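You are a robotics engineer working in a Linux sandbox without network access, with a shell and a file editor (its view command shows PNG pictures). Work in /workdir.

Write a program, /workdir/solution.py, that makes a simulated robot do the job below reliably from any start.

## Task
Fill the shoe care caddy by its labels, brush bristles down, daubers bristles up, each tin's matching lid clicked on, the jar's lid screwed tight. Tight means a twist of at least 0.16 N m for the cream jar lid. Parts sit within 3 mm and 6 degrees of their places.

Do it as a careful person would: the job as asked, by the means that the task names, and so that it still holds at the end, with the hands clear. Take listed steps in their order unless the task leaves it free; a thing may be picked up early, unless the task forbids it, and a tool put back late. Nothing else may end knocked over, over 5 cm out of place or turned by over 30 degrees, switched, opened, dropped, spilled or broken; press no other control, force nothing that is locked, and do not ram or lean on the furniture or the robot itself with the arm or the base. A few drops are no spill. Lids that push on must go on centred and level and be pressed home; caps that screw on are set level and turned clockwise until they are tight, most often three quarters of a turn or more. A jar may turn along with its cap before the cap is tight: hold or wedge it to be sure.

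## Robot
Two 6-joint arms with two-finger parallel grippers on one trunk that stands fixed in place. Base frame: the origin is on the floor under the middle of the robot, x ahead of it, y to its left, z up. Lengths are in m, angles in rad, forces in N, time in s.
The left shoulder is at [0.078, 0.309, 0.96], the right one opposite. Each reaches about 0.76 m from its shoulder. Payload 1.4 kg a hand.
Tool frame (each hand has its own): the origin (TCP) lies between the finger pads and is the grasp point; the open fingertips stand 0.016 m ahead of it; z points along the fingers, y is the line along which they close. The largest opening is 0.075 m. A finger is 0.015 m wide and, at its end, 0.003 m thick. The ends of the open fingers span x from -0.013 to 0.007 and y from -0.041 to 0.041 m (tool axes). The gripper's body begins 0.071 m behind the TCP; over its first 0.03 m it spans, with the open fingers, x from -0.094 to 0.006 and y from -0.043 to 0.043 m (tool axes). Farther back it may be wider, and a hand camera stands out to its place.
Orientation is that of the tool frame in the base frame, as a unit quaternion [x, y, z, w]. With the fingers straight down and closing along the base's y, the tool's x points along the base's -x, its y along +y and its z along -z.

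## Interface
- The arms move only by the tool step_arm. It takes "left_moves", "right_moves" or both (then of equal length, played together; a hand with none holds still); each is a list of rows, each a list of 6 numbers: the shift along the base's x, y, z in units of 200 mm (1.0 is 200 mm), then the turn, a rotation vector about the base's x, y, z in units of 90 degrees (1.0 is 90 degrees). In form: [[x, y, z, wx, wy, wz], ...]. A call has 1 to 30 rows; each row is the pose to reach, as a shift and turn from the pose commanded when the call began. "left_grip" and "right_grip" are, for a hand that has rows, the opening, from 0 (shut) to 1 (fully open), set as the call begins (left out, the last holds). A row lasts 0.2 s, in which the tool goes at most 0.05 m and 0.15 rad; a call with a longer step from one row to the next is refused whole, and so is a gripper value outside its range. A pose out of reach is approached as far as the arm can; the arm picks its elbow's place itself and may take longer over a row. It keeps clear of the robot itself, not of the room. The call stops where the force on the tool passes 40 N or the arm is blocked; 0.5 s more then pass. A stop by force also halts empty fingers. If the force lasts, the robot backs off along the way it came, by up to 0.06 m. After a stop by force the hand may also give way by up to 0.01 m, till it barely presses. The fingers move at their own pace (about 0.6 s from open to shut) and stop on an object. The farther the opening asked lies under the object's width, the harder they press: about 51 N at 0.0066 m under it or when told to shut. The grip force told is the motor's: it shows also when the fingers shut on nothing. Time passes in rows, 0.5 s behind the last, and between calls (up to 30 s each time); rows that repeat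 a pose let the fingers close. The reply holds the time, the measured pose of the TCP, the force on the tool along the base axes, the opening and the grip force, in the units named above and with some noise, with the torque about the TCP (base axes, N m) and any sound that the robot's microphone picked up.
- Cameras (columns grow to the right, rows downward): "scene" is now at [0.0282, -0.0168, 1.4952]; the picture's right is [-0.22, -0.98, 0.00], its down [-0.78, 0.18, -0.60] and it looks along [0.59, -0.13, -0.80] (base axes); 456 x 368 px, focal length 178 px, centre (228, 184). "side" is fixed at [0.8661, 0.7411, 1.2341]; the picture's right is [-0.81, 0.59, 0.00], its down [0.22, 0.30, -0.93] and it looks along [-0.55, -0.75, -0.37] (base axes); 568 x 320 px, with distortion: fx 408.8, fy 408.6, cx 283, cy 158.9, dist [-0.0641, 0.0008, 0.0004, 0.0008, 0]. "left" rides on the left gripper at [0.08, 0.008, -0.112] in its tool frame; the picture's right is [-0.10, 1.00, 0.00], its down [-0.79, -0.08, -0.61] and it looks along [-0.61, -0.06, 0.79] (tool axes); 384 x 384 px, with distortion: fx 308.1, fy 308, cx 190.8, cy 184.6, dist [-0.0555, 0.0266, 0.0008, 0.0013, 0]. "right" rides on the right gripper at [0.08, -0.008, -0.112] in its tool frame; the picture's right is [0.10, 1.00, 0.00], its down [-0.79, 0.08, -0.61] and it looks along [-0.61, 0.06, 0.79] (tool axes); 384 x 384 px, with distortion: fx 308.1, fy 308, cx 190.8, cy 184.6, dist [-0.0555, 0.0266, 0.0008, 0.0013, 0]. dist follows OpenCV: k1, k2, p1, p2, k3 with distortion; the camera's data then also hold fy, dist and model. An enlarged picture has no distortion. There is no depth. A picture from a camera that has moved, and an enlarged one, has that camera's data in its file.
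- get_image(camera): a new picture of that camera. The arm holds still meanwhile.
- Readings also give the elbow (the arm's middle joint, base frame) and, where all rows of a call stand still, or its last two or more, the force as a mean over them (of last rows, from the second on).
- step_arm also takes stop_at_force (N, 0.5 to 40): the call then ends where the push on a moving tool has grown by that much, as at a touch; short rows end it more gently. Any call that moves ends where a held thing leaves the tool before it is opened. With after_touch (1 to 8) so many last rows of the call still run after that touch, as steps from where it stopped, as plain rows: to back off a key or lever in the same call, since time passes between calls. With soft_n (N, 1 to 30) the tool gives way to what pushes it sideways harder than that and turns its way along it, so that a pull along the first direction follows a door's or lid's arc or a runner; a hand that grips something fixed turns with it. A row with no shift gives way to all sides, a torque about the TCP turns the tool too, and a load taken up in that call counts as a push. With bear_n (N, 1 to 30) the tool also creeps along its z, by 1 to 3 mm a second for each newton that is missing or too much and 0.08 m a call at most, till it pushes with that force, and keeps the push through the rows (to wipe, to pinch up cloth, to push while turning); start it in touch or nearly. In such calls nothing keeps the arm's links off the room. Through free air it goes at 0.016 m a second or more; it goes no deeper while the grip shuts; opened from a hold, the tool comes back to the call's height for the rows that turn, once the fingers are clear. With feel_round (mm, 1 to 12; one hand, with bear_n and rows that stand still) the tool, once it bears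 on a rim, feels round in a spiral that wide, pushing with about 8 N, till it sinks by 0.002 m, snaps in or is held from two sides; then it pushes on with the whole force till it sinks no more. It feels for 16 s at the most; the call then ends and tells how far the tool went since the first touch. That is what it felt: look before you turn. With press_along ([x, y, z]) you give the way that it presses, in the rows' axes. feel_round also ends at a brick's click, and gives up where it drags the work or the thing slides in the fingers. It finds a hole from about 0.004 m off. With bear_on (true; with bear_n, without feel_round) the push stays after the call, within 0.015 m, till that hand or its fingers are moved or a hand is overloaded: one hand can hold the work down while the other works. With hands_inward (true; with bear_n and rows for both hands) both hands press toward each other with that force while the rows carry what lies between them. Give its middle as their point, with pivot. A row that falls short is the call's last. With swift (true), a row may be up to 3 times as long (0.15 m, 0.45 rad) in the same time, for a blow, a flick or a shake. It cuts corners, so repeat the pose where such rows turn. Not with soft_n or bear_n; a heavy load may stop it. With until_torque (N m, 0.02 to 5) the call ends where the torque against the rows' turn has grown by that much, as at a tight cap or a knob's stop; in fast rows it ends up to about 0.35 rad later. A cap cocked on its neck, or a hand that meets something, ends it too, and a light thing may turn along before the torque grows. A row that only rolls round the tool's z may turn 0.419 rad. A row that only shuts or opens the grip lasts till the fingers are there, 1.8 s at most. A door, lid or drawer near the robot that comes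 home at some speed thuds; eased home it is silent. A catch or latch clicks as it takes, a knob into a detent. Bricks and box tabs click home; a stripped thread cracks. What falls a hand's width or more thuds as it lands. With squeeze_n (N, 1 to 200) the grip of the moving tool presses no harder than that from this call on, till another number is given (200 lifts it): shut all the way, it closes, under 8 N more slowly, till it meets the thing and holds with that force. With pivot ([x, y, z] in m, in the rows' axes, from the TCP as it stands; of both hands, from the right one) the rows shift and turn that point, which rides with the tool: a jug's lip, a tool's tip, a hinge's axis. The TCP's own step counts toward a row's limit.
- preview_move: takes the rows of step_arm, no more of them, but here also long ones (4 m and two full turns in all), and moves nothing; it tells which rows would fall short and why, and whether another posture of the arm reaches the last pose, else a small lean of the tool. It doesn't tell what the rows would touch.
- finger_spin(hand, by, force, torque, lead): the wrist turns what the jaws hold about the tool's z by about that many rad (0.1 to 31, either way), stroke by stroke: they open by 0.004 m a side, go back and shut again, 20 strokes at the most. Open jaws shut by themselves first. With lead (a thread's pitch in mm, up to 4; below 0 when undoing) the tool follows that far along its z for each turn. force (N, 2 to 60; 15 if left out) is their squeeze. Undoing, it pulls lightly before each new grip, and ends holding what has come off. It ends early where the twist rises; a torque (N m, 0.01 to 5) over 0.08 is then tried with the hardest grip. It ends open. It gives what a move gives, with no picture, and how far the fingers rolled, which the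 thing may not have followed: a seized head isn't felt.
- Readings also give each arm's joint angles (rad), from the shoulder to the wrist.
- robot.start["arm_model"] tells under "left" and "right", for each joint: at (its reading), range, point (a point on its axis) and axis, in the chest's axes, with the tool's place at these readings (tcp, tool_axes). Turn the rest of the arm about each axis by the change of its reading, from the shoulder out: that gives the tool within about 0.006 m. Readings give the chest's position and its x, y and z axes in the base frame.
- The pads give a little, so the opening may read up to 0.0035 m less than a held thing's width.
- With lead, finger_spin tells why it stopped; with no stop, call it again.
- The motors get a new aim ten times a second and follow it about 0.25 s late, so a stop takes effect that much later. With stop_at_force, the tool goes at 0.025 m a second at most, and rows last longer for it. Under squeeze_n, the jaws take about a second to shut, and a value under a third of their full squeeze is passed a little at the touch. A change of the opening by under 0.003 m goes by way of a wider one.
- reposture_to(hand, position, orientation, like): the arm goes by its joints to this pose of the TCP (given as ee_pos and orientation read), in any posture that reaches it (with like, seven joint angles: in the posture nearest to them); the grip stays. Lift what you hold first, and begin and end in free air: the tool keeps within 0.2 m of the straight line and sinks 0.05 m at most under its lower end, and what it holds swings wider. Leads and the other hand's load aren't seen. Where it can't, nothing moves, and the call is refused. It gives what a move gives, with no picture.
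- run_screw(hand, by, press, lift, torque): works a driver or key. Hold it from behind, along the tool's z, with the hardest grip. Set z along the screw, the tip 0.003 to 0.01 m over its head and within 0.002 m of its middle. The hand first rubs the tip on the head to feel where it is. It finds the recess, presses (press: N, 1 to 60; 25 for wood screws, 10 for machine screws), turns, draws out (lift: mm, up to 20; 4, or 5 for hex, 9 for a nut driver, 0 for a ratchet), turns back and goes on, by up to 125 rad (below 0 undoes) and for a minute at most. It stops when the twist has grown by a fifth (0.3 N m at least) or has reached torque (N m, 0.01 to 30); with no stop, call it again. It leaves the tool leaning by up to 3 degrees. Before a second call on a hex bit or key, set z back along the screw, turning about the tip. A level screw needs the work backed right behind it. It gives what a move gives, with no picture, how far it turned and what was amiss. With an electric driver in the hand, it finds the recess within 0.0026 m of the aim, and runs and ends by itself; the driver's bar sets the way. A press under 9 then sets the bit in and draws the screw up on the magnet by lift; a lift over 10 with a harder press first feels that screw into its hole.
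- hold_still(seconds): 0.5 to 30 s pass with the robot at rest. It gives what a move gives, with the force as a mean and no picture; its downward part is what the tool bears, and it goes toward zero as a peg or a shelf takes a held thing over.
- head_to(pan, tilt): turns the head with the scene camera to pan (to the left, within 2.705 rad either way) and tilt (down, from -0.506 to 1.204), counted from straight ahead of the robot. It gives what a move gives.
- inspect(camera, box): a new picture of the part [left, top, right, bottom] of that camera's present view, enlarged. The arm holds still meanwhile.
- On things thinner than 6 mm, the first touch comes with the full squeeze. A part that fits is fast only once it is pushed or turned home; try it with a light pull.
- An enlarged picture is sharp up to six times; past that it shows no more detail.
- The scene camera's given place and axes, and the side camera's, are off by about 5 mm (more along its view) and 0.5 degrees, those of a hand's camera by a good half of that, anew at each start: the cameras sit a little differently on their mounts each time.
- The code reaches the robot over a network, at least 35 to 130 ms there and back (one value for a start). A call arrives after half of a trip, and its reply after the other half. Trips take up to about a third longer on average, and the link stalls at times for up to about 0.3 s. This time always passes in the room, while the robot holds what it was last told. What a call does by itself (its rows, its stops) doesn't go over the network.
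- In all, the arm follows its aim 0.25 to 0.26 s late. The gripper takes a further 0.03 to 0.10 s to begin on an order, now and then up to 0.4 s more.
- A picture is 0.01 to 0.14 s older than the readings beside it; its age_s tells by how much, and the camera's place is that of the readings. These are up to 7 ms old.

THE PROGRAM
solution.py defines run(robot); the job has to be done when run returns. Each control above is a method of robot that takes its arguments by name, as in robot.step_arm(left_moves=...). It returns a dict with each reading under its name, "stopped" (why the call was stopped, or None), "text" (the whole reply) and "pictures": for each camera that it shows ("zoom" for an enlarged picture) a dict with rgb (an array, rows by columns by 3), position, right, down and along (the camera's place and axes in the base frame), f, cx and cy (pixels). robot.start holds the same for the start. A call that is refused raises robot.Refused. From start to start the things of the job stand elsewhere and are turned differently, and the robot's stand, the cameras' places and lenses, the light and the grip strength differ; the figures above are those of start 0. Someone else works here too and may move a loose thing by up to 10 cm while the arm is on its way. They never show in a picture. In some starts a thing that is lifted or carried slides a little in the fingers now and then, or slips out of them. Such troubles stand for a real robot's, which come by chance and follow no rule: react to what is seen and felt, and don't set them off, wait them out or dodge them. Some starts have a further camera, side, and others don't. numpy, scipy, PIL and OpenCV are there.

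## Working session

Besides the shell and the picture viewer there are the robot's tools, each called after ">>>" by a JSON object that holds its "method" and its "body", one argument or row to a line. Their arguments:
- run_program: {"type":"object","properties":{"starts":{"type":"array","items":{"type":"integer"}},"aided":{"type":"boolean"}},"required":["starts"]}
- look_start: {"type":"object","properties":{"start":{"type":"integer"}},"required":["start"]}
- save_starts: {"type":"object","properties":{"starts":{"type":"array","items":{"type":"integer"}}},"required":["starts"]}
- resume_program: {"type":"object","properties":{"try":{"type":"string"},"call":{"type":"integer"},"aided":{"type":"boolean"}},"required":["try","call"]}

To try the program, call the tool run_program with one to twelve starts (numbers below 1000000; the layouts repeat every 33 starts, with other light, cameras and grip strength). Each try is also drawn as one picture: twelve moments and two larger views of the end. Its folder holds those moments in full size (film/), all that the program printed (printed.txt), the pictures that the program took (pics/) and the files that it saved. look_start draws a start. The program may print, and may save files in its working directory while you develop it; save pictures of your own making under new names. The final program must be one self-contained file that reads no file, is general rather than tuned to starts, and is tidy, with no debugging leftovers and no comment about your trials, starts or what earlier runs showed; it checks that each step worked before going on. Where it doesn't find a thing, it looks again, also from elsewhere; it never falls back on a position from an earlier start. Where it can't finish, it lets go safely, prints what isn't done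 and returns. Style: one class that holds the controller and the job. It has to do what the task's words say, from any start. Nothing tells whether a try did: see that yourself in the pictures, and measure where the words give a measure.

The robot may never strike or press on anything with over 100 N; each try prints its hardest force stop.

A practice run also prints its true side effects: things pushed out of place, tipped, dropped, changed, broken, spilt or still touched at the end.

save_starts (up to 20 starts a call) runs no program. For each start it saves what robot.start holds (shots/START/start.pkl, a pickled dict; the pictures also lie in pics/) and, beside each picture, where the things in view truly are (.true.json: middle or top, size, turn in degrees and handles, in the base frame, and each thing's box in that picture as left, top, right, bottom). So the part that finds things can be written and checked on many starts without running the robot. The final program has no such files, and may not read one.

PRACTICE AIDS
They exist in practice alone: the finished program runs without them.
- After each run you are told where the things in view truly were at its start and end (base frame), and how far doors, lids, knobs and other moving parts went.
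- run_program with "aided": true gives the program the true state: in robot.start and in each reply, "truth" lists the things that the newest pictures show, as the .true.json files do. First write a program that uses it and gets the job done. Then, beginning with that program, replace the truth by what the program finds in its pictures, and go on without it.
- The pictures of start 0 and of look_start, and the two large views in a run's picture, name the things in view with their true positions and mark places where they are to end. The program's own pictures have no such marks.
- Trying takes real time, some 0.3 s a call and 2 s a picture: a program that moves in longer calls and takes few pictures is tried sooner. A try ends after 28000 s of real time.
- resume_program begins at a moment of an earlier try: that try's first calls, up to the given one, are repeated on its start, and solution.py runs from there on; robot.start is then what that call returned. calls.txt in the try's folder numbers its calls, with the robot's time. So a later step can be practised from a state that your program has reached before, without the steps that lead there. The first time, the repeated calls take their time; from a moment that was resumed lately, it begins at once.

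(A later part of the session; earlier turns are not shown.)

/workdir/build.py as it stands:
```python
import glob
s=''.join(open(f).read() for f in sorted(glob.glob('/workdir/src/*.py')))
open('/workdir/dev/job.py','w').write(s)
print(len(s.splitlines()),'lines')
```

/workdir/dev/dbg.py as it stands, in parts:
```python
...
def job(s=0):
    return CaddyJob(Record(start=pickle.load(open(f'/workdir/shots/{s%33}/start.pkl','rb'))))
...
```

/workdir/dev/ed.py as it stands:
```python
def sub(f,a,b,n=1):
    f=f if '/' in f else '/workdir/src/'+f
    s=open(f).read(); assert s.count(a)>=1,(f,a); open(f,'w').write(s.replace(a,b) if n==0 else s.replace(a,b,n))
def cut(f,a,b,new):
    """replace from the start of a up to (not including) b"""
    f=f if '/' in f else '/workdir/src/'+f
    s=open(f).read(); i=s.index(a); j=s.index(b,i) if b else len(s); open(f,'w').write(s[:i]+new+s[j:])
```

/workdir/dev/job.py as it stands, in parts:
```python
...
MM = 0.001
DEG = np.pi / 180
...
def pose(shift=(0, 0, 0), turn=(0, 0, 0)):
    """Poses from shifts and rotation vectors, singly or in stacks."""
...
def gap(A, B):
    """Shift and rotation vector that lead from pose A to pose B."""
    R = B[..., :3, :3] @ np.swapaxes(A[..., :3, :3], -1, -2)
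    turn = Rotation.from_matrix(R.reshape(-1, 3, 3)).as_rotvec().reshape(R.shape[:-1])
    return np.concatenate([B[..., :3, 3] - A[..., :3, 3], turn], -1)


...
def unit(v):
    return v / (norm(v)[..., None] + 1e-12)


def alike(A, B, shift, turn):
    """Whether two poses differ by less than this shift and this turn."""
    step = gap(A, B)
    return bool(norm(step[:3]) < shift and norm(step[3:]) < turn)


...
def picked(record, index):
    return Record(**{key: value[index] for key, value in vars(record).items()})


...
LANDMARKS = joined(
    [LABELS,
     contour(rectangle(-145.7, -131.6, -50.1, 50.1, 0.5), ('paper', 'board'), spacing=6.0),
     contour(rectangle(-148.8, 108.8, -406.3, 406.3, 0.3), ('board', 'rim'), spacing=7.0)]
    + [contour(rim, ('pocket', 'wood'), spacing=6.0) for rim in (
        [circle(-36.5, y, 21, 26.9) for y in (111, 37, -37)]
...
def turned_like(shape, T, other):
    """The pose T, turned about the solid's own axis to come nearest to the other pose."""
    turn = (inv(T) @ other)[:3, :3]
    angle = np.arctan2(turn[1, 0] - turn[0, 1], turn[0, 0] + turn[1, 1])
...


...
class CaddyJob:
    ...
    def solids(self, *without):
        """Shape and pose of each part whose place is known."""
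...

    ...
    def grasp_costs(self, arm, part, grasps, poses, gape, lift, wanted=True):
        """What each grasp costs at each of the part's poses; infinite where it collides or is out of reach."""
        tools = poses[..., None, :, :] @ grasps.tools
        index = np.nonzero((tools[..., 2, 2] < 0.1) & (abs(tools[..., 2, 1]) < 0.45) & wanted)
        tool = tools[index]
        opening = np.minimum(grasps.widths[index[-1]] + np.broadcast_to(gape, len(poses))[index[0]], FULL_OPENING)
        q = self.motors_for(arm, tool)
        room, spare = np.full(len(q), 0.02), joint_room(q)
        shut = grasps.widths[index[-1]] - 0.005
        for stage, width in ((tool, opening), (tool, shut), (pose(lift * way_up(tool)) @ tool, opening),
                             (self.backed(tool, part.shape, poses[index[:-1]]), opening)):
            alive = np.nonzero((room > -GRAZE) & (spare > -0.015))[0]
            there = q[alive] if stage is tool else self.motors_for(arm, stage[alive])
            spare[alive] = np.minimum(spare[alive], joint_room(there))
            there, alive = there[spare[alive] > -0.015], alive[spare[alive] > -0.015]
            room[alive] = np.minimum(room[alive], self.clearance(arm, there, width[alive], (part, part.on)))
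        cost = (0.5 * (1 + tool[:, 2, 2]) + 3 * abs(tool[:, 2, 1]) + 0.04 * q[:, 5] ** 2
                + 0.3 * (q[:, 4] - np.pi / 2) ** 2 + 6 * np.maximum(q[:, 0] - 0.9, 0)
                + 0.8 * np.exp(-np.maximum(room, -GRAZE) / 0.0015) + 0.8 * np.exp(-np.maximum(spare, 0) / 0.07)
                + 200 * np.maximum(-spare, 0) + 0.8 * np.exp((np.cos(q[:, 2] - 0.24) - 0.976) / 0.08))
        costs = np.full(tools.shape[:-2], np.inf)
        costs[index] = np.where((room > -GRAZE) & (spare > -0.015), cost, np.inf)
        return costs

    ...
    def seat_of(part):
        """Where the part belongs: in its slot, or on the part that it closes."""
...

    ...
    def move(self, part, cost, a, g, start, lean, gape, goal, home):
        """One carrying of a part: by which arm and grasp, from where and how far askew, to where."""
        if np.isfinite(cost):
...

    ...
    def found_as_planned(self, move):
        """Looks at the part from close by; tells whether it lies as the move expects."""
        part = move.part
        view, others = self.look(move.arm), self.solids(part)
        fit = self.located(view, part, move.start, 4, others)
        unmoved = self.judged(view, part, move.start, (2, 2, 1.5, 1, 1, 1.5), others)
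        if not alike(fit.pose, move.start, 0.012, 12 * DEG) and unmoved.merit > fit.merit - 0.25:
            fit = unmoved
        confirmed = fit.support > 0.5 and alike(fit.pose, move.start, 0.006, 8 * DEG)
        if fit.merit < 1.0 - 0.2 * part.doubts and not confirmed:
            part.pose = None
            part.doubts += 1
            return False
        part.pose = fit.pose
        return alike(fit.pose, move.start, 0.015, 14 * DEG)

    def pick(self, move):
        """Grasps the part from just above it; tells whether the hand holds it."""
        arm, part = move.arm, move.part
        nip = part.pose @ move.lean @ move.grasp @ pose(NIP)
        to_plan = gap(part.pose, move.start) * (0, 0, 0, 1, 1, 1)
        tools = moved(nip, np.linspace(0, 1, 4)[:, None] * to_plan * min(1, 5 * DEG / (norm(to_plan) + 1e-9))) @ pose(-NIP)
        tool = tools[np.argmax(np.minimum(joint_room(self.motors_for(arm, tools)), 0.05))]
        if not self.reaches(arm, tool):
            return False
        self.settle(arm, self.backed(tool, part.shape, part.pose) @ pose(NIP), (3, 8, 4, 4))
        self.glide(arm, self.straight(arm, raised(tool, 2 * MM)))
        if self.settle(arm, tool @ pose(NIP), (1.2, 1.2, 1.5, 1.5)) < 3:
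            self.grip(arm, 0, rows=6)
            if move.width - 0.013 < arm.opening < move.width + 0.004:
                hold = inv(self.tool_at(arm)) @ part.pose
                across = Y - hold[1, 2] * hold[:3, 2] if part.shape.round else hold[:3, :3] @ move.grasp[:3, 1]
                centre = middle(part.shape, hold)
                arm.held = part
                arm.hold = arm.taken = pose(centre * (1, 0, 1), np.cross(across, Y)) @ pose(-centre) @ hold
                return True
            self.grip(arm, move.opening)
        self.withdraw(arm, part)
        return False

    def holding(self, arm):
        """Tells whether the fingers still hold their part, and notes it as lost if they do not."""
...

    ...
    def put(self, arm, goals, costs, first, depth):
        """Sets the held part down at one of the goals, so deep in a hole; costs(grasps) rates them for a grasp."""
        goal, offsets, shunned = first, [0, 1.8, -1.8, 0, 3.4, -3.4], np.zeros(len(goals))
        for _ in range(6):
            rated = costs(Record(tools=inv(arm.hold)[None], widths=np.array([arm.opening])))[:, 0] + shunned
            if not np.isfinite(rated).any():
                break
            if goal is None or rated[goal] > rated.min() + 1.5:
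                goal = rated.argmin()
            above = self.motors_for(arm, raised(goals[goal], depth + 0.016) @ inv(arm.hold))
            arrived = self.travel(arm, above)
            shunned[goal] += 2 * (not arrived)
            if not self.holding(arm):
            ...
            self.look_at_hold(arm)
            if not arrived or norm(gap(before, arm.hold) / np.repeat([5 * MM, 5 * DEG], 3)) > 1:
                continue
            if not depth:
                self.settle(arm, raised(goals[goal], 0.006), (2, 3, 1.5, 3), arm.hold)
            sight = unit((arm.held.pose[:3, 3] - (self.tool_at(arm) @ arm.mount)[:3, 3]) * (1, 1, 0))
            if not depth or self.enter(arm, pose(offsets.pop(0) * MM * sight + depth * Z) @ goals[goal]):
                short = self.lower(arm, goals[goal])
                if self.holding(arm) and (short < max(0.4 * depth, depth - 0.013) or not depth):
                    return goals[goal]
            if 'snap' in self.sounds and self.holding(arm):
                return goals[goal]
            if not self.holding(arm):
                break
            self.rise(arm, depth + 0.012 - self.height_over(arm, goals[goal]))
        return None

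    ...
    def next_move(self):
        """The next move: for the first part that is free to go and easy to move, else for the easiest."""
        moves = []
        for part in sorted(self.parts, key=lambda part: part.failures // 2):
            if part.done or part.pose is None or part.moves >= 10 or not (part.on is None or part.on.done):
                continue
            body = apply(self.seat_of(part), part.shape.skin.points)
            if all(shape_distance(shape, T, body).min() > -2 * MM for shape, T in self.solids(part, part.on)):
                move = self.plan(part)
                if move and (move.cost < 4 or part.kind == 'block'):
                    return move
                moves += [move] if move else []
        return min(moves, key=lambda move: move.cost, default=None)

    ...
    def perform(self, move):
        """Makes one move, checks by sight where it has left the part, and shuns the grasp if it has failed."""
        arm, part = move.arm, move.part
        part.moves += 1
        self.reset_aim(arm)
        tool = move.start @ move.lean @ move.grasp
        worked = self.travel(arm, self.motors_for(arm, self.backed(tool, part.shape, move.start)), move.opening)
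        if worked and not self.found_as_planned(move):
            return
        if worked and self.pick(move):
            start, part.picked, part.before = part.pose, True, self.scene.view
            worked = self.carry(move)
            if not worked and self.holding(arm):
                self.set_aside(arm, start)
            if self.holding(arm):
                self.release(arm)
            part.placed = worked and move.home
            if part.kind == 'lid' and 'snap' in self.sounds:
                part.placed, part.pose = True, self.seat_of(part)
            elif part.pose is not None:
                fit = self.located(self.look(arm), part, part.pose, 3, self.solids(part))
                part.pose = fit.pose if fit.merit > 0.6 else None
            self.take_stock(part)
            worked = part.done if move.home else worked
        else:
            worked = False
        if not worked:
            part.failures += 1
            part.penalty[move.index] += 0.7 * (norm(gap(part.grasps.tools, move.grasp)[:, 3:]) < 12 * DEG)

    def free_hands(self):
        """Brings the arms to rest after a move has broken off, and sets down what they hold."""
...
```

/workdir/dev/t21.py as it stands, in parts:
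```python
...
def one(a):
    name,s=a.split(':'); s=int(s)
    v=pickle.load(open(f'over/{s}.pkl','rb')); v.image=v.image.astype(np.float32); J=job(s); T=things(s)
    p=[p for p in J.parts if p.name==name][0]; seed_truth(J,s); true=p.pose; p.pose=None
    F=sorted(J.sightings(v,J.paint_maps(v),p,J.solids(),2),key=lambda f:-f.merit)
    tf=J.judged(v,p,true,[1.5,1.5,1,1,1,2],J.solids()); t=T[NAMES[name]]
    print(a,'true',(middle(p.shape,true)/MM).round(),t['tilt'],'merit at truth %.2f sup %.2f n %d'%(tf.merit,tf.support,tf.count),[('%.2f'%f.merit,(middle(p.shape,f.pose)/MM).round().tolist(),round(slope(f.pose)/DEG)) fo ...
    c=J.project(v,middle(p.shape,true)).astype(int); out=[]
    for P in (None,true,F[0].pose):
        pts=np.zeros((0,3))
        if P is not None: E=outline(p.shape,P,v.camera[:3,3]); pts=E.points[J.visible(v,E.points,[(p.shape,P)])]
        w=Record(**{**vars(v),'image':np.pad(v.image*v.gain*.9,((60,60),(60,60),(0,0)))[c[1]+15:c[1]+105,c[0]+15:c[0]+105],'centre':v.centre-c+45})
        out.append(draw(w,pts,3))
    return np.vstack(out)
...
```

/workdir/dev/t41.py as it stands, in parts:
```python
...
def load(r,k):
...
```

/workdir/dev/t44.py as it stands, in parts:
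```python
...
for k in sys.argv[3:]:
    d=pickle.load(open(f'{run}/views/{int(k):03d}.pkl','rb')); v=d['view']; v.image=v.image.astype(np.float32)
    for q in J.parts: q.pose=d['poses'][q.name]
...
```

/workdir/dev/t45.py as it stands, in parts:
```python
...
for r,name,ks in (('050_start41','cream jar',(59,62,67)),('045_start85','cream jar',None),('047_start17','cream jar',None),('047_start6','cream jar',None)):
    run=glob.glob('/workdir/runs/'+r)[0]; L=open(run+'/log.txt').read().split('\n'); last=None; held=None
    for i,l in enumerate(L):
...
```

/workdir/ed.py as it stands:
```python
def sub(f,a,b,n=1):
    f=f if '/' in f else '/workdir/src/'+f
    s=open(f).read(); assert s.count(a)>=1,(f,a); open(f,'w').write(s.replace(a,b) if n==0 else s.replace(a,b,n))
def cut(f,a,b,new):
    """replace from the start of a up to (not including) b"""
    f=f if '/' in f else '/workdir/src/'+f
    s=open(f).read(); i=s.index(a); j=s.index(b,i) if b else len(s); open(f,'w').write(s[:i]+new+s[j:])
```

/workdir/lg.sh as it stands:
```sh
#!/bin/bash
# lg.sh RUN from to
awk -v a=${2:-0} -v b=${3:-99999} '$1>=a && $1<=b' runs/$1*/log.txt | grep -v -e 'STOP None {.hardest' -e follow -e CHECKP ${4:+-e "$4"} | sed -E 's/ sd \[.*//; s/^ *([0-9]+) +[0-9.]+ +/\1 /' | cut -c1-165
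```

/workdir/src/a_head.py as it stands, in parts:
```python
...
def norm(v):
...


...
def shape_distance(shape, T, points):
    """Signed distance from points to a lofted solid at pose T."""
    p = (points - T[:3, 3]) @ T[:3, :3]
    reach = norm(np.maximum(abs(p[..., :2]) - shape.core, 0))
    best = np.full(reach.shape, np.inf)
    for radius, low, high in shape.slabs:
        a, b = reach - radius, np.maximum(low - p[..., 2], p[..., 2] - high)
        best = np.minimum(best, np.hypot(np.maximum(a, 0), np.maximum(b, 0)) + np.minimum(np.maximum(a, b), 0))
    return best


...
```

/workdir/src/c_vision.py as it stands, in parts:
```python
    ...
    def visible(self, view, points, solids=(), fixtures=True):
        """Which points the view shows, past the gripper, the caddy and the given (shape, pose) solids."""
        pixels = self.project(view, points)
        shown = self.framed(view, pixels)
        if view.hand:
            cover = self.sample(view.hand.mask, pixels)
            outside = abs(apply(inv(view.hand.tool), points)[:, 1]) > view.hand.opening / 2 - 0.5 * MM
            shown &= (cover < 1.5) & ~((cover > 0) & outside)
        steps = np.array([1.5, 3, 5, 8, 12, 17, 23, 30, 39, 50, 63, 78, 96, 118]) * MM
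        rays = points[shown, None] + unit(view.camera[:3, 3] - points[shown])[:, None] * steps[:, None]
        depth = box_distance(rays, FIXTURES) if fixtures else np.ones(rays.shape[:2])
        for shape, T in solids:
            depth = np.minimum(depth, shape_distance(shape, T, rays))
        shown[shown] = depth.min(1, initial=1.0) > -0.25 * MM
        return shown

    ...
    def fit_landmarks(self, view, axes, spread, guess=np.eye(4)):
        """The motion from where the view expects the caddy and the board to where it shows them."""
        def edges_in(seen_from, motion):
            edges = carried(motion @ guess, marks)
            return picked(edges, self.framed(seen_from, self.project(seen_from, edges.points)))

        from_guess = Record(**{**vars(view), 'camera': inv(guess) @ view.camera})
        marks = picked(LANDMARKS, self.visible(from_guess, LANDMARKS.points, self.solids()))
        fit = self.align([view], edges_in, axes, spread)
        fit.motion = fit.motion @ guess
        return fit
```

View /workdir/v.png

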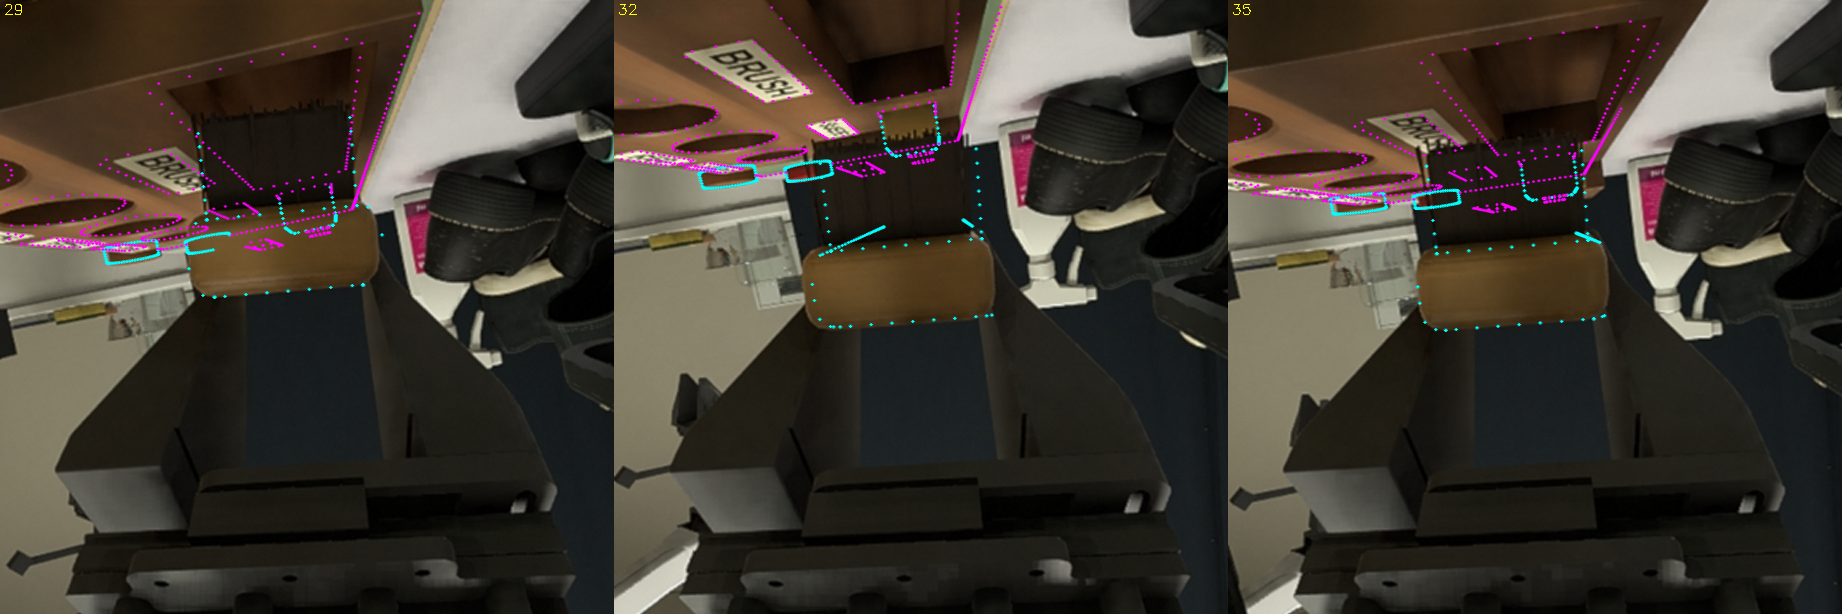

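```bash
cd /workdir && python - <<'E'
from ed import *
sub('c_vision.py',"""        rays = points[shown, None] + unit(view.camera[:3, 3] - points[shown])[:, None] * steps[:, None]
""","""        sight = view.camera[:3, 3] - points[shown, None]
        rays = points[shown, None] + unit(sight) * steps[:, None]
        if view.hand:
            rays = np.concatenate([rays, points[shown, None] + sight * np.arange(0.4, 0.95, 0.06)[:, None]], 1)
""")
sub('c_vision.py',"""        marks = picked(LANDMARKS, self.visible(from_guess, LANDMARKS.points, self.solids()))
""","""        steep = unit(from_guess.camera[:3, 3] - LANDMARKS.points)[:, 2] > 0.12
        marks = picked(LANDMARKS, steep & self.visible(from_guess, LANDMARKS.points, self.solids()))
""")
E
python build.py; cd dev; cat > t46.py <<'E'
from dbg import *
J=job(0); ims=[]
for a in sys.argv[1:]:
    r,k=a.split(':'); run=glob.glob('/workdir/runs/'+r)[0]
    d=pickle.load(open(f'{run}/views/{int(k):03d}.pkl','rb')); v=d['view']; v.image=v.image.astype(np.float32)
    for q in J.parts: q.pose=d['poses'][q.name]
    tool=v.hand.tool; f=J.fit_landmarks(v,pose(tool[:3,3]),np.diag([1.5*MM]*3+[.35*DEG]*3))
    print(a,'cam z %.0f'%(v.camera[2,3]/MM),'sup %.2f n %d'%(f.support,f.count),(-f.step/np.repeat([MM,DEG],3)).round(1),'sd',(np.sqrt(np.diag(f.covariance))/np.repeat([MM,DEG],3)).round(1))
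E
python t46.py 050_start34:{28,29,30,31,32,33,34,35,36} 050_start33:{55,66,67}
```

```text
1934 lines
050_start34:28 cam z 72 sup 0.47 n 330 [-3.3  2.  -0.8  0.2  0.3  0.3] sd [0.2 0.3 0.1 0.1 0.1 0.1]
050_start34:29 cam z 65 sup 0.43 n 308 [-2.8  2.6 -0.4  0.4  0.2  0.3] sd [0.2 0.3 0.1 0.1 0.1 0.1]
050_start34:30 cam z 66 sup 0.41 n 314 [-1.3  3.2 -0.7  0.4  0.1  0.3] sd [0.2 0.4 0.1 0.1 0.1 0.1]
050_start34:31 cam z 84 sup 0.51 n 377 [0.1 0.5 0.1 0.1 0.  0. ] sd [0.2 0.4 0.2 0.1 0.1 0.1]
050_start34:32 cam z 72 sup 0.64 n 310 [0.1 0.9 0.2 0.1 0.  0. ] sd [0.2 0.5 0.2 0.1 0.1 0.1]
050_start34:33 cam z 64 sup 0.51 n 277 [-1.2  0.6  0.7  0.2 -0.2  0.1] sd [0.1 0.5 0.1 0.1 0.1 0.1]
050_start34:34 cam z 55 sup 0.28 n 144 [-2.1  0.9 -0.3 -0.  -0.5 -0.5] sd [0.2 0.6 0.2 0.1 0.1 0.2]
050_start34:35 cam z 59 sup 0.44 n 237 [-3.4  1.2  0.5 -0.  -0.  -0.2] sd [0.1 0.3 0.1 0.1 0.1 0.1]
050_start34:36 cam z 56 sup 0.24 n 150 [-1.7  0.8 -1.2  0.2  0.1 -0.7] sd [0.3 0.6 0.2 0.1 0.1 0.2]
050_start33:55 cam z 55 sup 0.59 n 14 [-0.6  0.1  1.6 -0.3  0.3 -0.2] sd [1.2 1.4 0.5 0.2 0.3 0.2]
050_start33:66 cam z 53 sup 0.65 n 112 [-0.   0.4  0.1 -0.   0.   0. ] sd [0.1 0.3 0.1 0.1 0.2 0.1]
050_start33:67 cam z 52 sup 0.66 n 110 [ 0.   0.4  0.  -0.   0.2 -0. ] sd [0.1 0.4 0.1 0.1 0.2 0.1]
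```

```bash
cd /workdir && python - <<'E'
from ed import *
sub('a_head.py',"""    reach = norm(np.maximum(abs(p[..., :2]) - shape.core, 0))
""","""    over = abs(p[..., :2]) - shape.core
    reach = norm(np.maximum(over, 0)) + np.minimum(over.max(-1), 0)
""")
E
python build.py; cd dev; python t46.py 050_start34:{28,29,30,31,32,33,34,35,36}; cd ..; ./lg.sh 050_start43 530 660 | grep -v -e settle -e press | cut -c1-170; ./lg.sh 050_start47 355 392 | grep -v -e settle -e press | cut -c1-170
```

```text
1935 lines
050_start34:28 cam z 72 sup 0.54 n 278 [-3.3  2.  -0.8  0.3  0.3  0.3] sd [0.2 0.3 0.1 0.1 0.1 0.1]
050_start34:29 cam z 65 sup 0.51 n 244 [-2.6  2.9 -0.4  0.4  0.3  0.3] sd [0.2 0.3 0.1 0.1 0.1 0.1]
050_start34:30 cam z 66 sup 0.50 n 247 [-1.1  3.3 -0.7  0.5  0.2  0.3] sd [0.2 0.3 0.1 0.1 0.1 0.1]
050_start34:31 cam z 84 sup 0.63 n 275 [0.1 0.5 0.1 0.1 0.  0. ] sd [0.2 0.4 0.2 0.1 0.1 0.1]
050_start34:32 cam z 72 sup 0.65 n 300 [0.  0.9 0.1 0.  0.  0. ] sd [0.2 0.5 0.1 0.1 0.1 0.1]
050_start34:33 cam z 64 sup 0.56 n 251 [-1.2  0.7  0.7  0.2 -0.2  0.1] sd [0.1 0.5 0.1 0.1 0.1 0.1]
050_start34:34 cam z 55 sup 0.35 n 121 [-2.6  5.2  1.   0.8  0.3 -0.6] sd [0.4 0.5 0.1 0.1 0.1 0.2]
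050_start34:35 cam z 59 sup 0.50 n 191 [-3.4  1.3  0.5  0.   0.  -0.1] sd [0.1 0.3 0.1 0.1 0.1 0.1]
050_start34:36 cam z 56 sup 0.35 n 115 [-1.6  3.5 -0.5  0.7  0.7 -1. ] sd [0.3 0.5 0.1 0.1 0.1 0.2]
530 cal left v86 sup 0.81 n 29 jump [-0.3 0.0 0.0 | 0.0 0.0 0.1]
530 hold jar lid sup 0.67 n 58 change [-0.7 0.0 -0.2 | 0.6 -0.1 0.3] (-126.0 -182.3 31.9 t1.6) true [-125. -182.   39.] t1 y-75.0 est-true [-1.1 -0.1  0.9]
534 lower stopped 32.7 above (-122.4 -187.9 32.7 t2.6) F [ 4.6 -5.2  2.6] [ 0.19 -0.33 -0.02]
538 grip 60.2 -> 59.9 0.1
540 cal left v87 sup 0.81 n 56 jump [0.9 -0.3 1.4 | -0.0 -0.0 0.0]
540 located jar lid merit 1.28 sup 0.55 n 68 [2.3 -1.5 -33.4 | 2.5 1.6 -0.0] (-120.1 -190.5 -0.1 t0.1)
540 RESULT jar lid lr3.1@-25(-127,-180,t0) moved calls 24 (-120.1 -190.5 -0.1 t0.1) true [-121. -191.    8.] t0 y-76.0 est-true [ 0.9  0.5 -0.1]
545 FOUND! v88 cream jar m 1.15 (-38.4 -109.3 22.5 t10.0) true [ -35. -116.   40.] t13 y108.0 est-true [-2.8  2.2  8.1]
545 PLAN cream jar rH0.2@0 0.6s
549 cal right v89 sup 0.69 n 238 jump [0.1 -0.3 0.1 | -0.0 -0.0 -0.1]
549 located cream jar merit 1.08 sup 0.49 n 181 [1.6 -0.1 -5.6 | 3.7 3.1 0.5] (-36.8 -109.3 16.9 t14.4)
552 grip 0.0 -> 43.7 58.6
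552 pick True
556 cal right v90 sup 0.70 n 128 jump [-0.1 -0.2 -0.0 | -0.2 -0.0 -0.1]
556 hold cream jar sup 0.53 n 180 change [1.1 0.0 1.2 | -0.2 1.4 0.0] (-37.7 -112.1 34.5 t1.5) true [ -36. -112.   60.] t1 y48.0 est-true [-1.   0.2  0.5]
559 cal right v91 sup 0.70 n 118 jump [0.1 0.2 0.3 | -0.1 -0.0 -0.0]
559 hold cream jar sup 0.56 n 180 change [0.1 -0.0 -0.2 | -0.1 -0.0 0.0] (-34.9 -110.2 24.4 t0.2) true [ -34. -110.   49.] t0 y48.0 est-true [-0.8 -0.1  1.4]
560 enter True [-0.8 -0.6 -5.6 | -0.6 1.2 -0.1] F [ 1.1  0.  -2. ]
561 lower stopped 0.5 above (-36.8 -111.1 10.8 t0.5) F [2.7 1.8 4.6] [ 0.   -0.07  0.02]
565 grip 58.7 -> 58.7 0.1
567 cal right v92 sup 0.70 n 191 jump [-0.5 0.1 -0.2 | -0.0 -0.0 0.1]
567 located cream jar merit 1.32 sup 0.48 n 179 [0.4 0.1 -0.4 | 0.3 -1.0 0.0] (-36.4 -111.0 10.8 t0.6)
567 RESULT cream jar rH0.2@0 DONE calls 22 (-36.5 -111.0 10.3 t0.0) true [ -36. -111.   36.] t0 y48.0 est-true [-0.5  0.   0.3]
572 PLAN jar lid rH0.3@10 0.8s
575 cal right v94 sup 0.77 n 67 jump [0.1 -0.6 0.4 | -0.0 -0.1 -0.1]
575 located jar lid merit 1.40 sup 0.70 n 68 [-1.3 0.4 -0.0 | -0.3 -0.0 0.0] (-121.4 -190.2 -0.1 t0.4)
578 grip 0.0 -> 44.9 59.1
578 pick True
583 cal right v95 sup 0.70 n 224 jump [0.1 0.3 -0.2 | 0.0 0.1 0.1]
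583 hold jar lid sup 0.71 n 51 change [0.9 0.2 0.5 | -0.3 0.0 0.0] (-37.0 -111.9 77.4 t0.8) true [ -36. -113.   86.] t1 y-45.0 est-true [-0.9  1.1 -0.6]
589 cal right v96 sup 0.70 n 202 jump [0.5 -0.1 0.0 | 0.1 -0.0 -0.1]
589 hold jar lid sup 0.69 n 51 change [-0.1 -0.0 0.1 | 0.2 0.0 -0.0] (-34.4 -109.9 67.1 t0.4) true [ -34. -111.   75.] t0 y-45.0 est-true [-0.4  1.2  0.1]
591 enter True [-1.1 -0.5 -5.7 | -0.7 1.3 -0.1] F [ 0.4 -0.1  0.4]
592 lower stopped 3.0 above (-36.3 -110.7 52.8 t0.3) F [1.4 0.6 7.8] [ 0.04 -0.01  0.01]
606 grip 66.9 -> 67.0 0.1
611 grip 0.0 -> 44.9 58.5
625 grip 66.9 -> 66.8 0.0
628 grip 0.0 -> 45.2 59.0
638 SCREW True drag 0.095 rel 361.0
640 grip 60.2 -> 60.2 0.0
642 cal right v97 sup 0.72 n 194 jump [-1.1 1.1 -0.1 | -0.1 0.1 0.1]
642 located jar lid merit 1.83 sup 0.78 n 68 [-1.1 0.8 3.7 | 0.2 1.1 0.0] (-36.3 -111.9 50.8 t1.0)
642 RESULT jar lid rH0.3@10 DONE calls 70 (-36.5 -111.0 49.8 t0.0) true [ -36. -112.   58.] t0 y-89.0 est-true [-0.5  1.  -0.2]
647 found v98 white dauber m 1.40 (-53.0 191.2 -0.6 t1.3) true [-55. 190.  50.] t0 y-90.0 est-true [ 0.9  0.7 -1.6]
647 PLAN black dauber lH0.2@35 0.3s
652 cal left v99 sup 0.69 n 217 jump [-1.1 0.3 0.5 | -0.1 -0.2 -0.3]
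652 located black dauber merit 0.82 sup 0.43 n 71 [-0.8 0.4 0.1 | -0.6 -0.0 -0.0] (-11.9 166.7 0.1 t0.8)
652 RESULT black dauber lH0.2@35 lost calls 5  
657 found v100 black dauber m 1.28 (-11.4 166.5 -0.0 t0.4) true [-12. 166.  50.] t0 y-113.0 est-true [ 0.2  0.4 -1. ]
657 PLAN black dauber lH0.2@35 0.3s
357 found v62 cream jar m 1.32 (41.8 439.9 12.8 t91.1) true [ 46. 466.  12.] t90 y-8.0 est-true [-0.2 -0.5  0.3]
357 PLAN cream jar lr3.5@90(-127,-120,t12) 3.4s
360 cal left v63 sup 0.82 n 16 jump [0.0 -0.6 -0.1 | -0.1 0.0 0.0]
360 located cream jar merit 1.06 sup 0.65 n 168 [0.2 0.5 -0.6 | 0.4 -0.1 0.5] (42.0 440.3 12.2 t90.7)
365 grip 0.0 -> 43.8 58.1
365 pick True
371 cal left v64 sup 0.04 n 137 jump [0.0 0.0 0.0 | 0.0 0.0 0.0]
371 hold cream jar sup 0.74 n 134 change [1.7 -0.1 -0.2 | -0.0 -0.1 0.0] (-127.8 -118.3 14.6 t13.4) true [-123. -122.   46.] t12 y-68.0 est-true [-0.6 -0.6 -6.1]
376 lower stopped -5.6 above (-125.8 -121.5 -1.4 t11.9) F [ 0.2  0.3 -1.4] [-0.03 -0.03  0.06]
380 grip 58.8 -> 58.6 0.1
382 cal left v65 sup 0.11 n 141 jump [0.0 0.0 0.0 | 0.0 0.0 0.0]
382 located cream jar merit 0.45 sup 0.22 n 125 [60.3 -74.0 3.2 | -10.4 -9.0 0.1] (-65.7 -195.3 1.5 t2.0)
382 RESULT cream jar lr3.5@90(-127,-120,t12) lost calls 25  
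388 found v66 cream jar m 1.30 (-126.5 -120.2 0.1 t1.2) true [-127. -120.   26.] t0 y-68.0 est-true [-0.1 -0.1  0.1]
388 PLAN cream jar rH0.2@5 0.7s
392 cal right v67 sup 0.73 n 144 jump [0.2 0.3 -0.1 | 0.1 0.1 -0.1]
392 located cream jar merit 1.24 sup 0.52 n 206 [-0.4 0.4 0.2 | 0.5 0.8 0.0] (-127.0 -119.8 0.2 t0.4)
```

```bash
cd /workdir && python - <<'E'
from ed import *
sub('f_plan.py',"""        shut = grasps.widths[index[-1]] - 0.005
""","""        shut = grasps.widths[index[-1]] - 0.005
        closing = norm(poses[..., :2, 3] - self.seat_of(part)[:2, 3]).max() < 0.03
        without = (part, part.on) if closing else (part,)
""")
sub('f_plan.py',"width[alive], (part, part.on)))","width[alive], without))")
cut('g_job.py',"        if fit.merit < 1.0 - 0.2 * part.doubts","    def pick(",'''        hidden = part.doubts and unmoved.count <= 12
        if fit.merit < 1.0 - 0.3 * part.doubts and not (confirmed or hidden):
            part.pose = None
            part.doubts += 1
            self.shun(move)
            return False
        if fit.merit > 0.6:
            part.pose = fit.pose
        return alike(turned_like(part.shape, part.pose, move.start), move.start, 0.015, 14 * DEG)

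    @staticmethod
    def shun(move):
        """Makes this grasp and those like it dearer for this arm."""
        part = move.part
        part.penalty[move.index] += 0.7 * (norm(gap(part.grasps.tools, move.grasp)[:, 3:]) < 12 * DEG)

''')
sub('g_job.py',"""        if fit.merit > 0.6:
            part.pose = fit.pose
        return alike(turned_like(part.shape, part.pose, move.start), move.start, 0.015, 14 * DEG)
""","""        part.pose = fit.pose if fit.merit > 0.6 else move.start
        return alike(part.pose, move.start, 0.015, 14 * DEG)
""")
sub('g_job.py',"""            part.penalty[move.index] += 0.7 * (norm(gap(part.grasps.tools, move.grasp)[:, 3:]) < 12 * DEG)

    def free_hands""","""            self.shun(move)

    def free_hands""")
sub('g_job.py',"start, part.picked, part.before = part.pose, True, self.scene.view","start, part.picked, part.before, part.doubts = part.pose, True, self.scene.view, 0")
sub('g_job.py',"part.moves >= 10","part.moves >= 12")
sub('g_job.py',"""        for _ in range(6):
            rated =""","""        allowed = max(0.4 * depth, depth - 0.013) if depth else 0.009
        for _ in range(6):
            rated =""")
sub('g_job.py',"""                if self.holding(arm) and (short < max(0.4 * depth, depth - 0.013) or not depth):
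                    return goals[goal]
""","""                if self.holding(arm) and short < allowed:
                    return goals[goal]
                if arm.held and arm.held.kind in ('tin', 'jar') and depth:
                    allowed = depth - 0.003
                shunned[goal] += 0 if depth else np.inf
""")
E
python build.py; sed -n '/    def put(self/,/    def put_down/p' dev/job.py; ./lg.sh 050_start34 455 490 | cut -c1-170; grep -h -B3 -A3 "arm was blocked" runs/050_start33/log.txt | cut -c1-150
```

```text
1949 lines
    def put(self, arm, goals, costs, first, depth):
        """Sets the held part down at one of the goals, so deep in a hole; costs(grasps) rates them for a grasp."""
        goal, offsets, shunned = first, [0, 1.8, -1.8, 0, 3.4, -3.4], np.zeros(len(goals))
        allowed = max(0.4 * depth, depth - 0.013) if depth else 0.009
        for _ in range(6):
            rated = costs(Record(tools=inv(arm.hold)[None], widths=np.array([arm.opening])))[:, 0] + shunned
            if not np.isfinite(rated).any():
                break
            if goal is None or rated[goal] > rated.min() + 1.5:
                goal = rated.argmin()
            above = self.motors_for(arm, raised(goals[goal], depth + 0.016) @ inv(arm.hold))
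            arrived = self.travel(arm, above)
            shunned[goal] += 2 * (not arrived)
            if not self.holding(arm):
                break
            before = arm.hold
            self.look_at_hold(arm)
            if not arrived or norm(gap(before, arm.hold) / np.repeat([5 * MM, 5 * DEG], 3)) > 1:
                continue
            if not depth:
                self.settle(arm, raised(goals[goal], 0.006), (2, 3, 1.5, 3), arm.hold)
            sight = unit((arm.held.pose[:3, 3] - (self.tool_at(arm) @ arm.mount)[:3, 3]) * (1, 1, 0))
            if not depth or self.enter(arm, pose(offsets.pop(0) * MM * sight + depth * Z) @ goals[goal]):
                short = self.lower(arm, goals[goal])
                if self.holding(arm) and short < allowed:
                    return goals[goal]
                if arm.held and arm.held.kind in ('tin', 'jar') and depth:
                    allowed = depth - 0.003
                shunned[goal] += 0 if depth else np.inf
            if 'snap' in self.sounds and self.holding(arm):
                return goals[goal]
            if not self.holding(arm):
                break
            self.rise(arm, depth + 0.012 - self.height_over(arm, goals[goal]))
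        return None

    def put_down(self, arm, goals, tipping=0.0):
456 PLAN cream jar lH0.8@45 0.9s
459 cal left v76 sup 0.74 n 24 jump [1.0 -1.6 -0.7 | -0.2 -0.1 -0.0]
459 located cream jar merit 1.24 sup 0.63 n 209 [-0.6 0.4 -0.5 | -3.3 0.8 -0.3] (50.9 426.5 -6.9 t19.8)
460 settle 0.2 in 1 miss [0.7 -0.1 0.2 | 0.1 -0.3 0.2]
462 settle 0.6 in 1 miss [-0.7 -0.3 -0.1 | 0.1 -0.2 0.2]
463 grip 0.0 -> 44.1 50.0
463 pick True
465 CALL step_arm {} STOP stopped in row 9 (left hand): the held thing left the tool; the commanded pose is now the measured one {'stopped in row 9 (left hand)': 'th
467 DROPPED cream jar (47.6 431.9 87.6 t154.3)
467 RESULT cream jar lH0.8@45 FAILED calls 11  
472 found v77 cream jar m 0.97 (51.6 440.5 -11.1 t0.9) true [ 52. 440.  15.] t0 y-119.0 est-true [-0.6  0.1 -0.1]
472 PLAN cream jar lH1.2@45 0.6s
475 cal left v78 sup 0.78 n 27 jump [0.2 -0.9 0.4 | -0.1 -0.1 0.1]
475 located cream jar merit 1.15 sup 0.59 n 208 [1.6 -0.0 0.9 | -0.5 -0.3 -0.0] (53.2 440.5 -10.3 t0.8)
476 settle 0.8 in 1 miss [2.0 -1.0 4.2 | 0.4 -0.3 -0.1]
479 settle 0.3 in 2 miss [0.1 -0.0 -0.4 | 0.2 0.0 0.1]
480 grip 0.0 -> 44.2 50.1
480 pick True
482 CALL step_arm {} STOP stopped in row 11 (left hand): the held thing left the tool; the commanded pose is now the measured one {'stopped in row 11 (left hand)': '
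484 DROPPED cream jar (70.6 357.6 109.8 t135.8)
484 RESULT cream jar lH1.2@45 FAILED calls 12  
489 found v79 cream jar m 1.25 (83.9 462.4 11.4 t89.7) true [ 97. 440.  11.] t90 y-150.0 est-true [-0.2 -0.2  0.5]
489 PLAN black dauber rH0.5@55 0.2s
 512  921.2  press ask 30 a15 F [-0.5 -1.  24.8] Mz 0.12 [-3.0 0.0 -3.3 | 0.1 0.6 0.1]
 513  922.8  press ask 33 a30 F [ 0.6 -0.2 29.2] Mz 0.11 [-4.2 -0.6 -7.2 | 0.2 1.1 0.1]
 514  924.4  press ask 34 a45 F [-3.1 -0.9 29. ] Mz 0.14 [-3.7 0.2 -8.2 | -0.0 1.2 0.2]
 515  926.0   CALL step_arm {} STOP stopped in row 5 (right hand): the arm was blocked; the commanded pose is now the measured one {'stopped in row 5 
 516  926.7  press ask 34 a60 F [ 1.6 -0.3  2.5] Mz 0.02 [1.3 -0.5 0.9 | -0.2 -0.1 1.4]
 517  928.5  press ask 31 a75 F [-3.6 -0.9 24. ] Mz 0.09 [-0.0 -0.9 -2.5 | -0.2 0.2 0.1]
 518  930.1  press ask 31 a90 F [-3.6 -0.2 26.1] Mz 0.1 [-0.0 -1.3 -2.9 | -0.3 0.3 0.2]
```

```bash
cd /workdir && python - <<'E'
from ed import *
sub('g_job.py',"""                if arm.held and arm.held.kind in ('tin', 'jar') and depth:
                    allowed = depth - 0.003
                shunned[goal] += 0 if depth else np.inf
""","""                if not depth:
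                    shunned[goal] = np.inf
                elif part.kind in ('tin', 'jar'):
                    allowed = depth - 0.003
""")
sub('g_job.py',"""        allowed = max(0.4 * depth, depth - 0.013) if depth else 0.009
""","""        part, allowed = arm.held, max(0.4 * depth, depth - 0.013) if depth else 0.009
""")
sub('g_job.py',"sight = unit((arm.held.pose[:3, 3]","sight = unit((part.pose[:3, 3]")
E
python build.py; cd dev; cat t7.py | head -40; (time timeout 560 python t7.py) 2>&1 | tail -40 | cut -c1-220
```

```text
1950 lines
from dbg import *
import multiprocessing as mp
S=[int(a) for a in sys.argv[1:]] or range(33)
def one(s):
    J=job(s); J.base=pose(-caddy_xy(s)); seed_truth(J,s); t0=time.time(); line=''
    for a in J.arms: a.q=PARKED
    todo=list(J.parts)
    for rnd in range(2):
      for p in list(todo):
        if p.on is not None and not p.on.done: continue
        L=[]
        for k in range(4):
            m=J.plan(p); L.append(descr(J,p,m))
            if m is None: break
            p.pose=J.seat_of(p) if m.home else resting(p.shape,m.goal) if p.kind!='dauber' else m.goal
            if m.home: p.done=True; todo.remove(p); break
        if len(L)>(2 if p.kind=='cap' else 1) or m is None or m.cost>2: line+=f" {p.name}:"+'>'.join(L)+';'
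    return ' '.join(map(str,(s,'%.0fs'%(time.time()-t0),line,'LEFT' if todo else '',[p.name for p in todo] or '')))
with mp.Pool(2) as P:
    for l in P.imap(one,S): print(l,flush=True)
0 21s   
1 25s  brush:rH2.7@45l10;  
2 33s   
3 19s  brown lid:rr2.6@-45(-127,-240,t10)>rH0.1@0;  
4 22s   
5 16s   
6 24s   
7 33s   
8 25s  suede block:rr2.0@-35(-127,-180,t0)>rH0.4@5;  
9 25s   
10 19s  brown lid:rr2.4@-45(-127,-240,t10)>rH0.1@0; jar lid:lr3.3@0(-127,240,t0)>rH2.1@15;  
11 22s   
12 21s   
13 33s  suede block:lr8.1@130(-115,72,t90)>rr2.9@-35(-100,-310,t0)>rH1.0@40;  
14 45s  suede block:lH3.7@45; brush:rr4.0@10L10(-127,60,t0)>lH1.3@-10l10; cream jar:lr3.2@85(-127,-60,t12)>rH0.2@10;  
15 22s   
16 23s   
17 21s   
18 30s  suede block:rr7.0@130L22(-100,-293,t90)>rr2.4@50(-127,60,t0)>rH0.6@10;  
19 19s  suede block:rr4.8@55L33(20,-220,t0)>rH0.4@0;  
20 24s   
21 26s  suede block:lr7.9@130L33(-127,77,t90)>rr2.8@-45(-100,-310,t0)>rH0.4@0; brown lid:rr2.5@-50(-127,-240,t18)>rH0.1@0;  
22 18s   
23 20s   
24 13s  brown lid:rr2.1@-45(-127,-240,t10)>rH0.1@0;  
25 25s   
26 24s   
27 11s  brown lid:rr2.1@-45(-127,-240,t10)>rH0.1@5;  
28 14s  black tin:lr2.5@-50(-127,240,t12)>lH0.1@0; brown lid:rr3.4@-40L8(-127,-240,t10)>rH0.1@0; jar lid:lr4.8@-55(-127,240,t18)>rH2.1@15;  
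29 33s  cream jar:lH2.1@55;  
30 25s  suede block:rr5.7@-55L33(-127,-180,t12)>rH0.4@0; brown lid:rr2.4@-45(-127,-240,t10)>rH0.1@0;  
31 24s   
32 27s   

real	6m36.814s
user	12m54.094s
sys	0m4.039s
```

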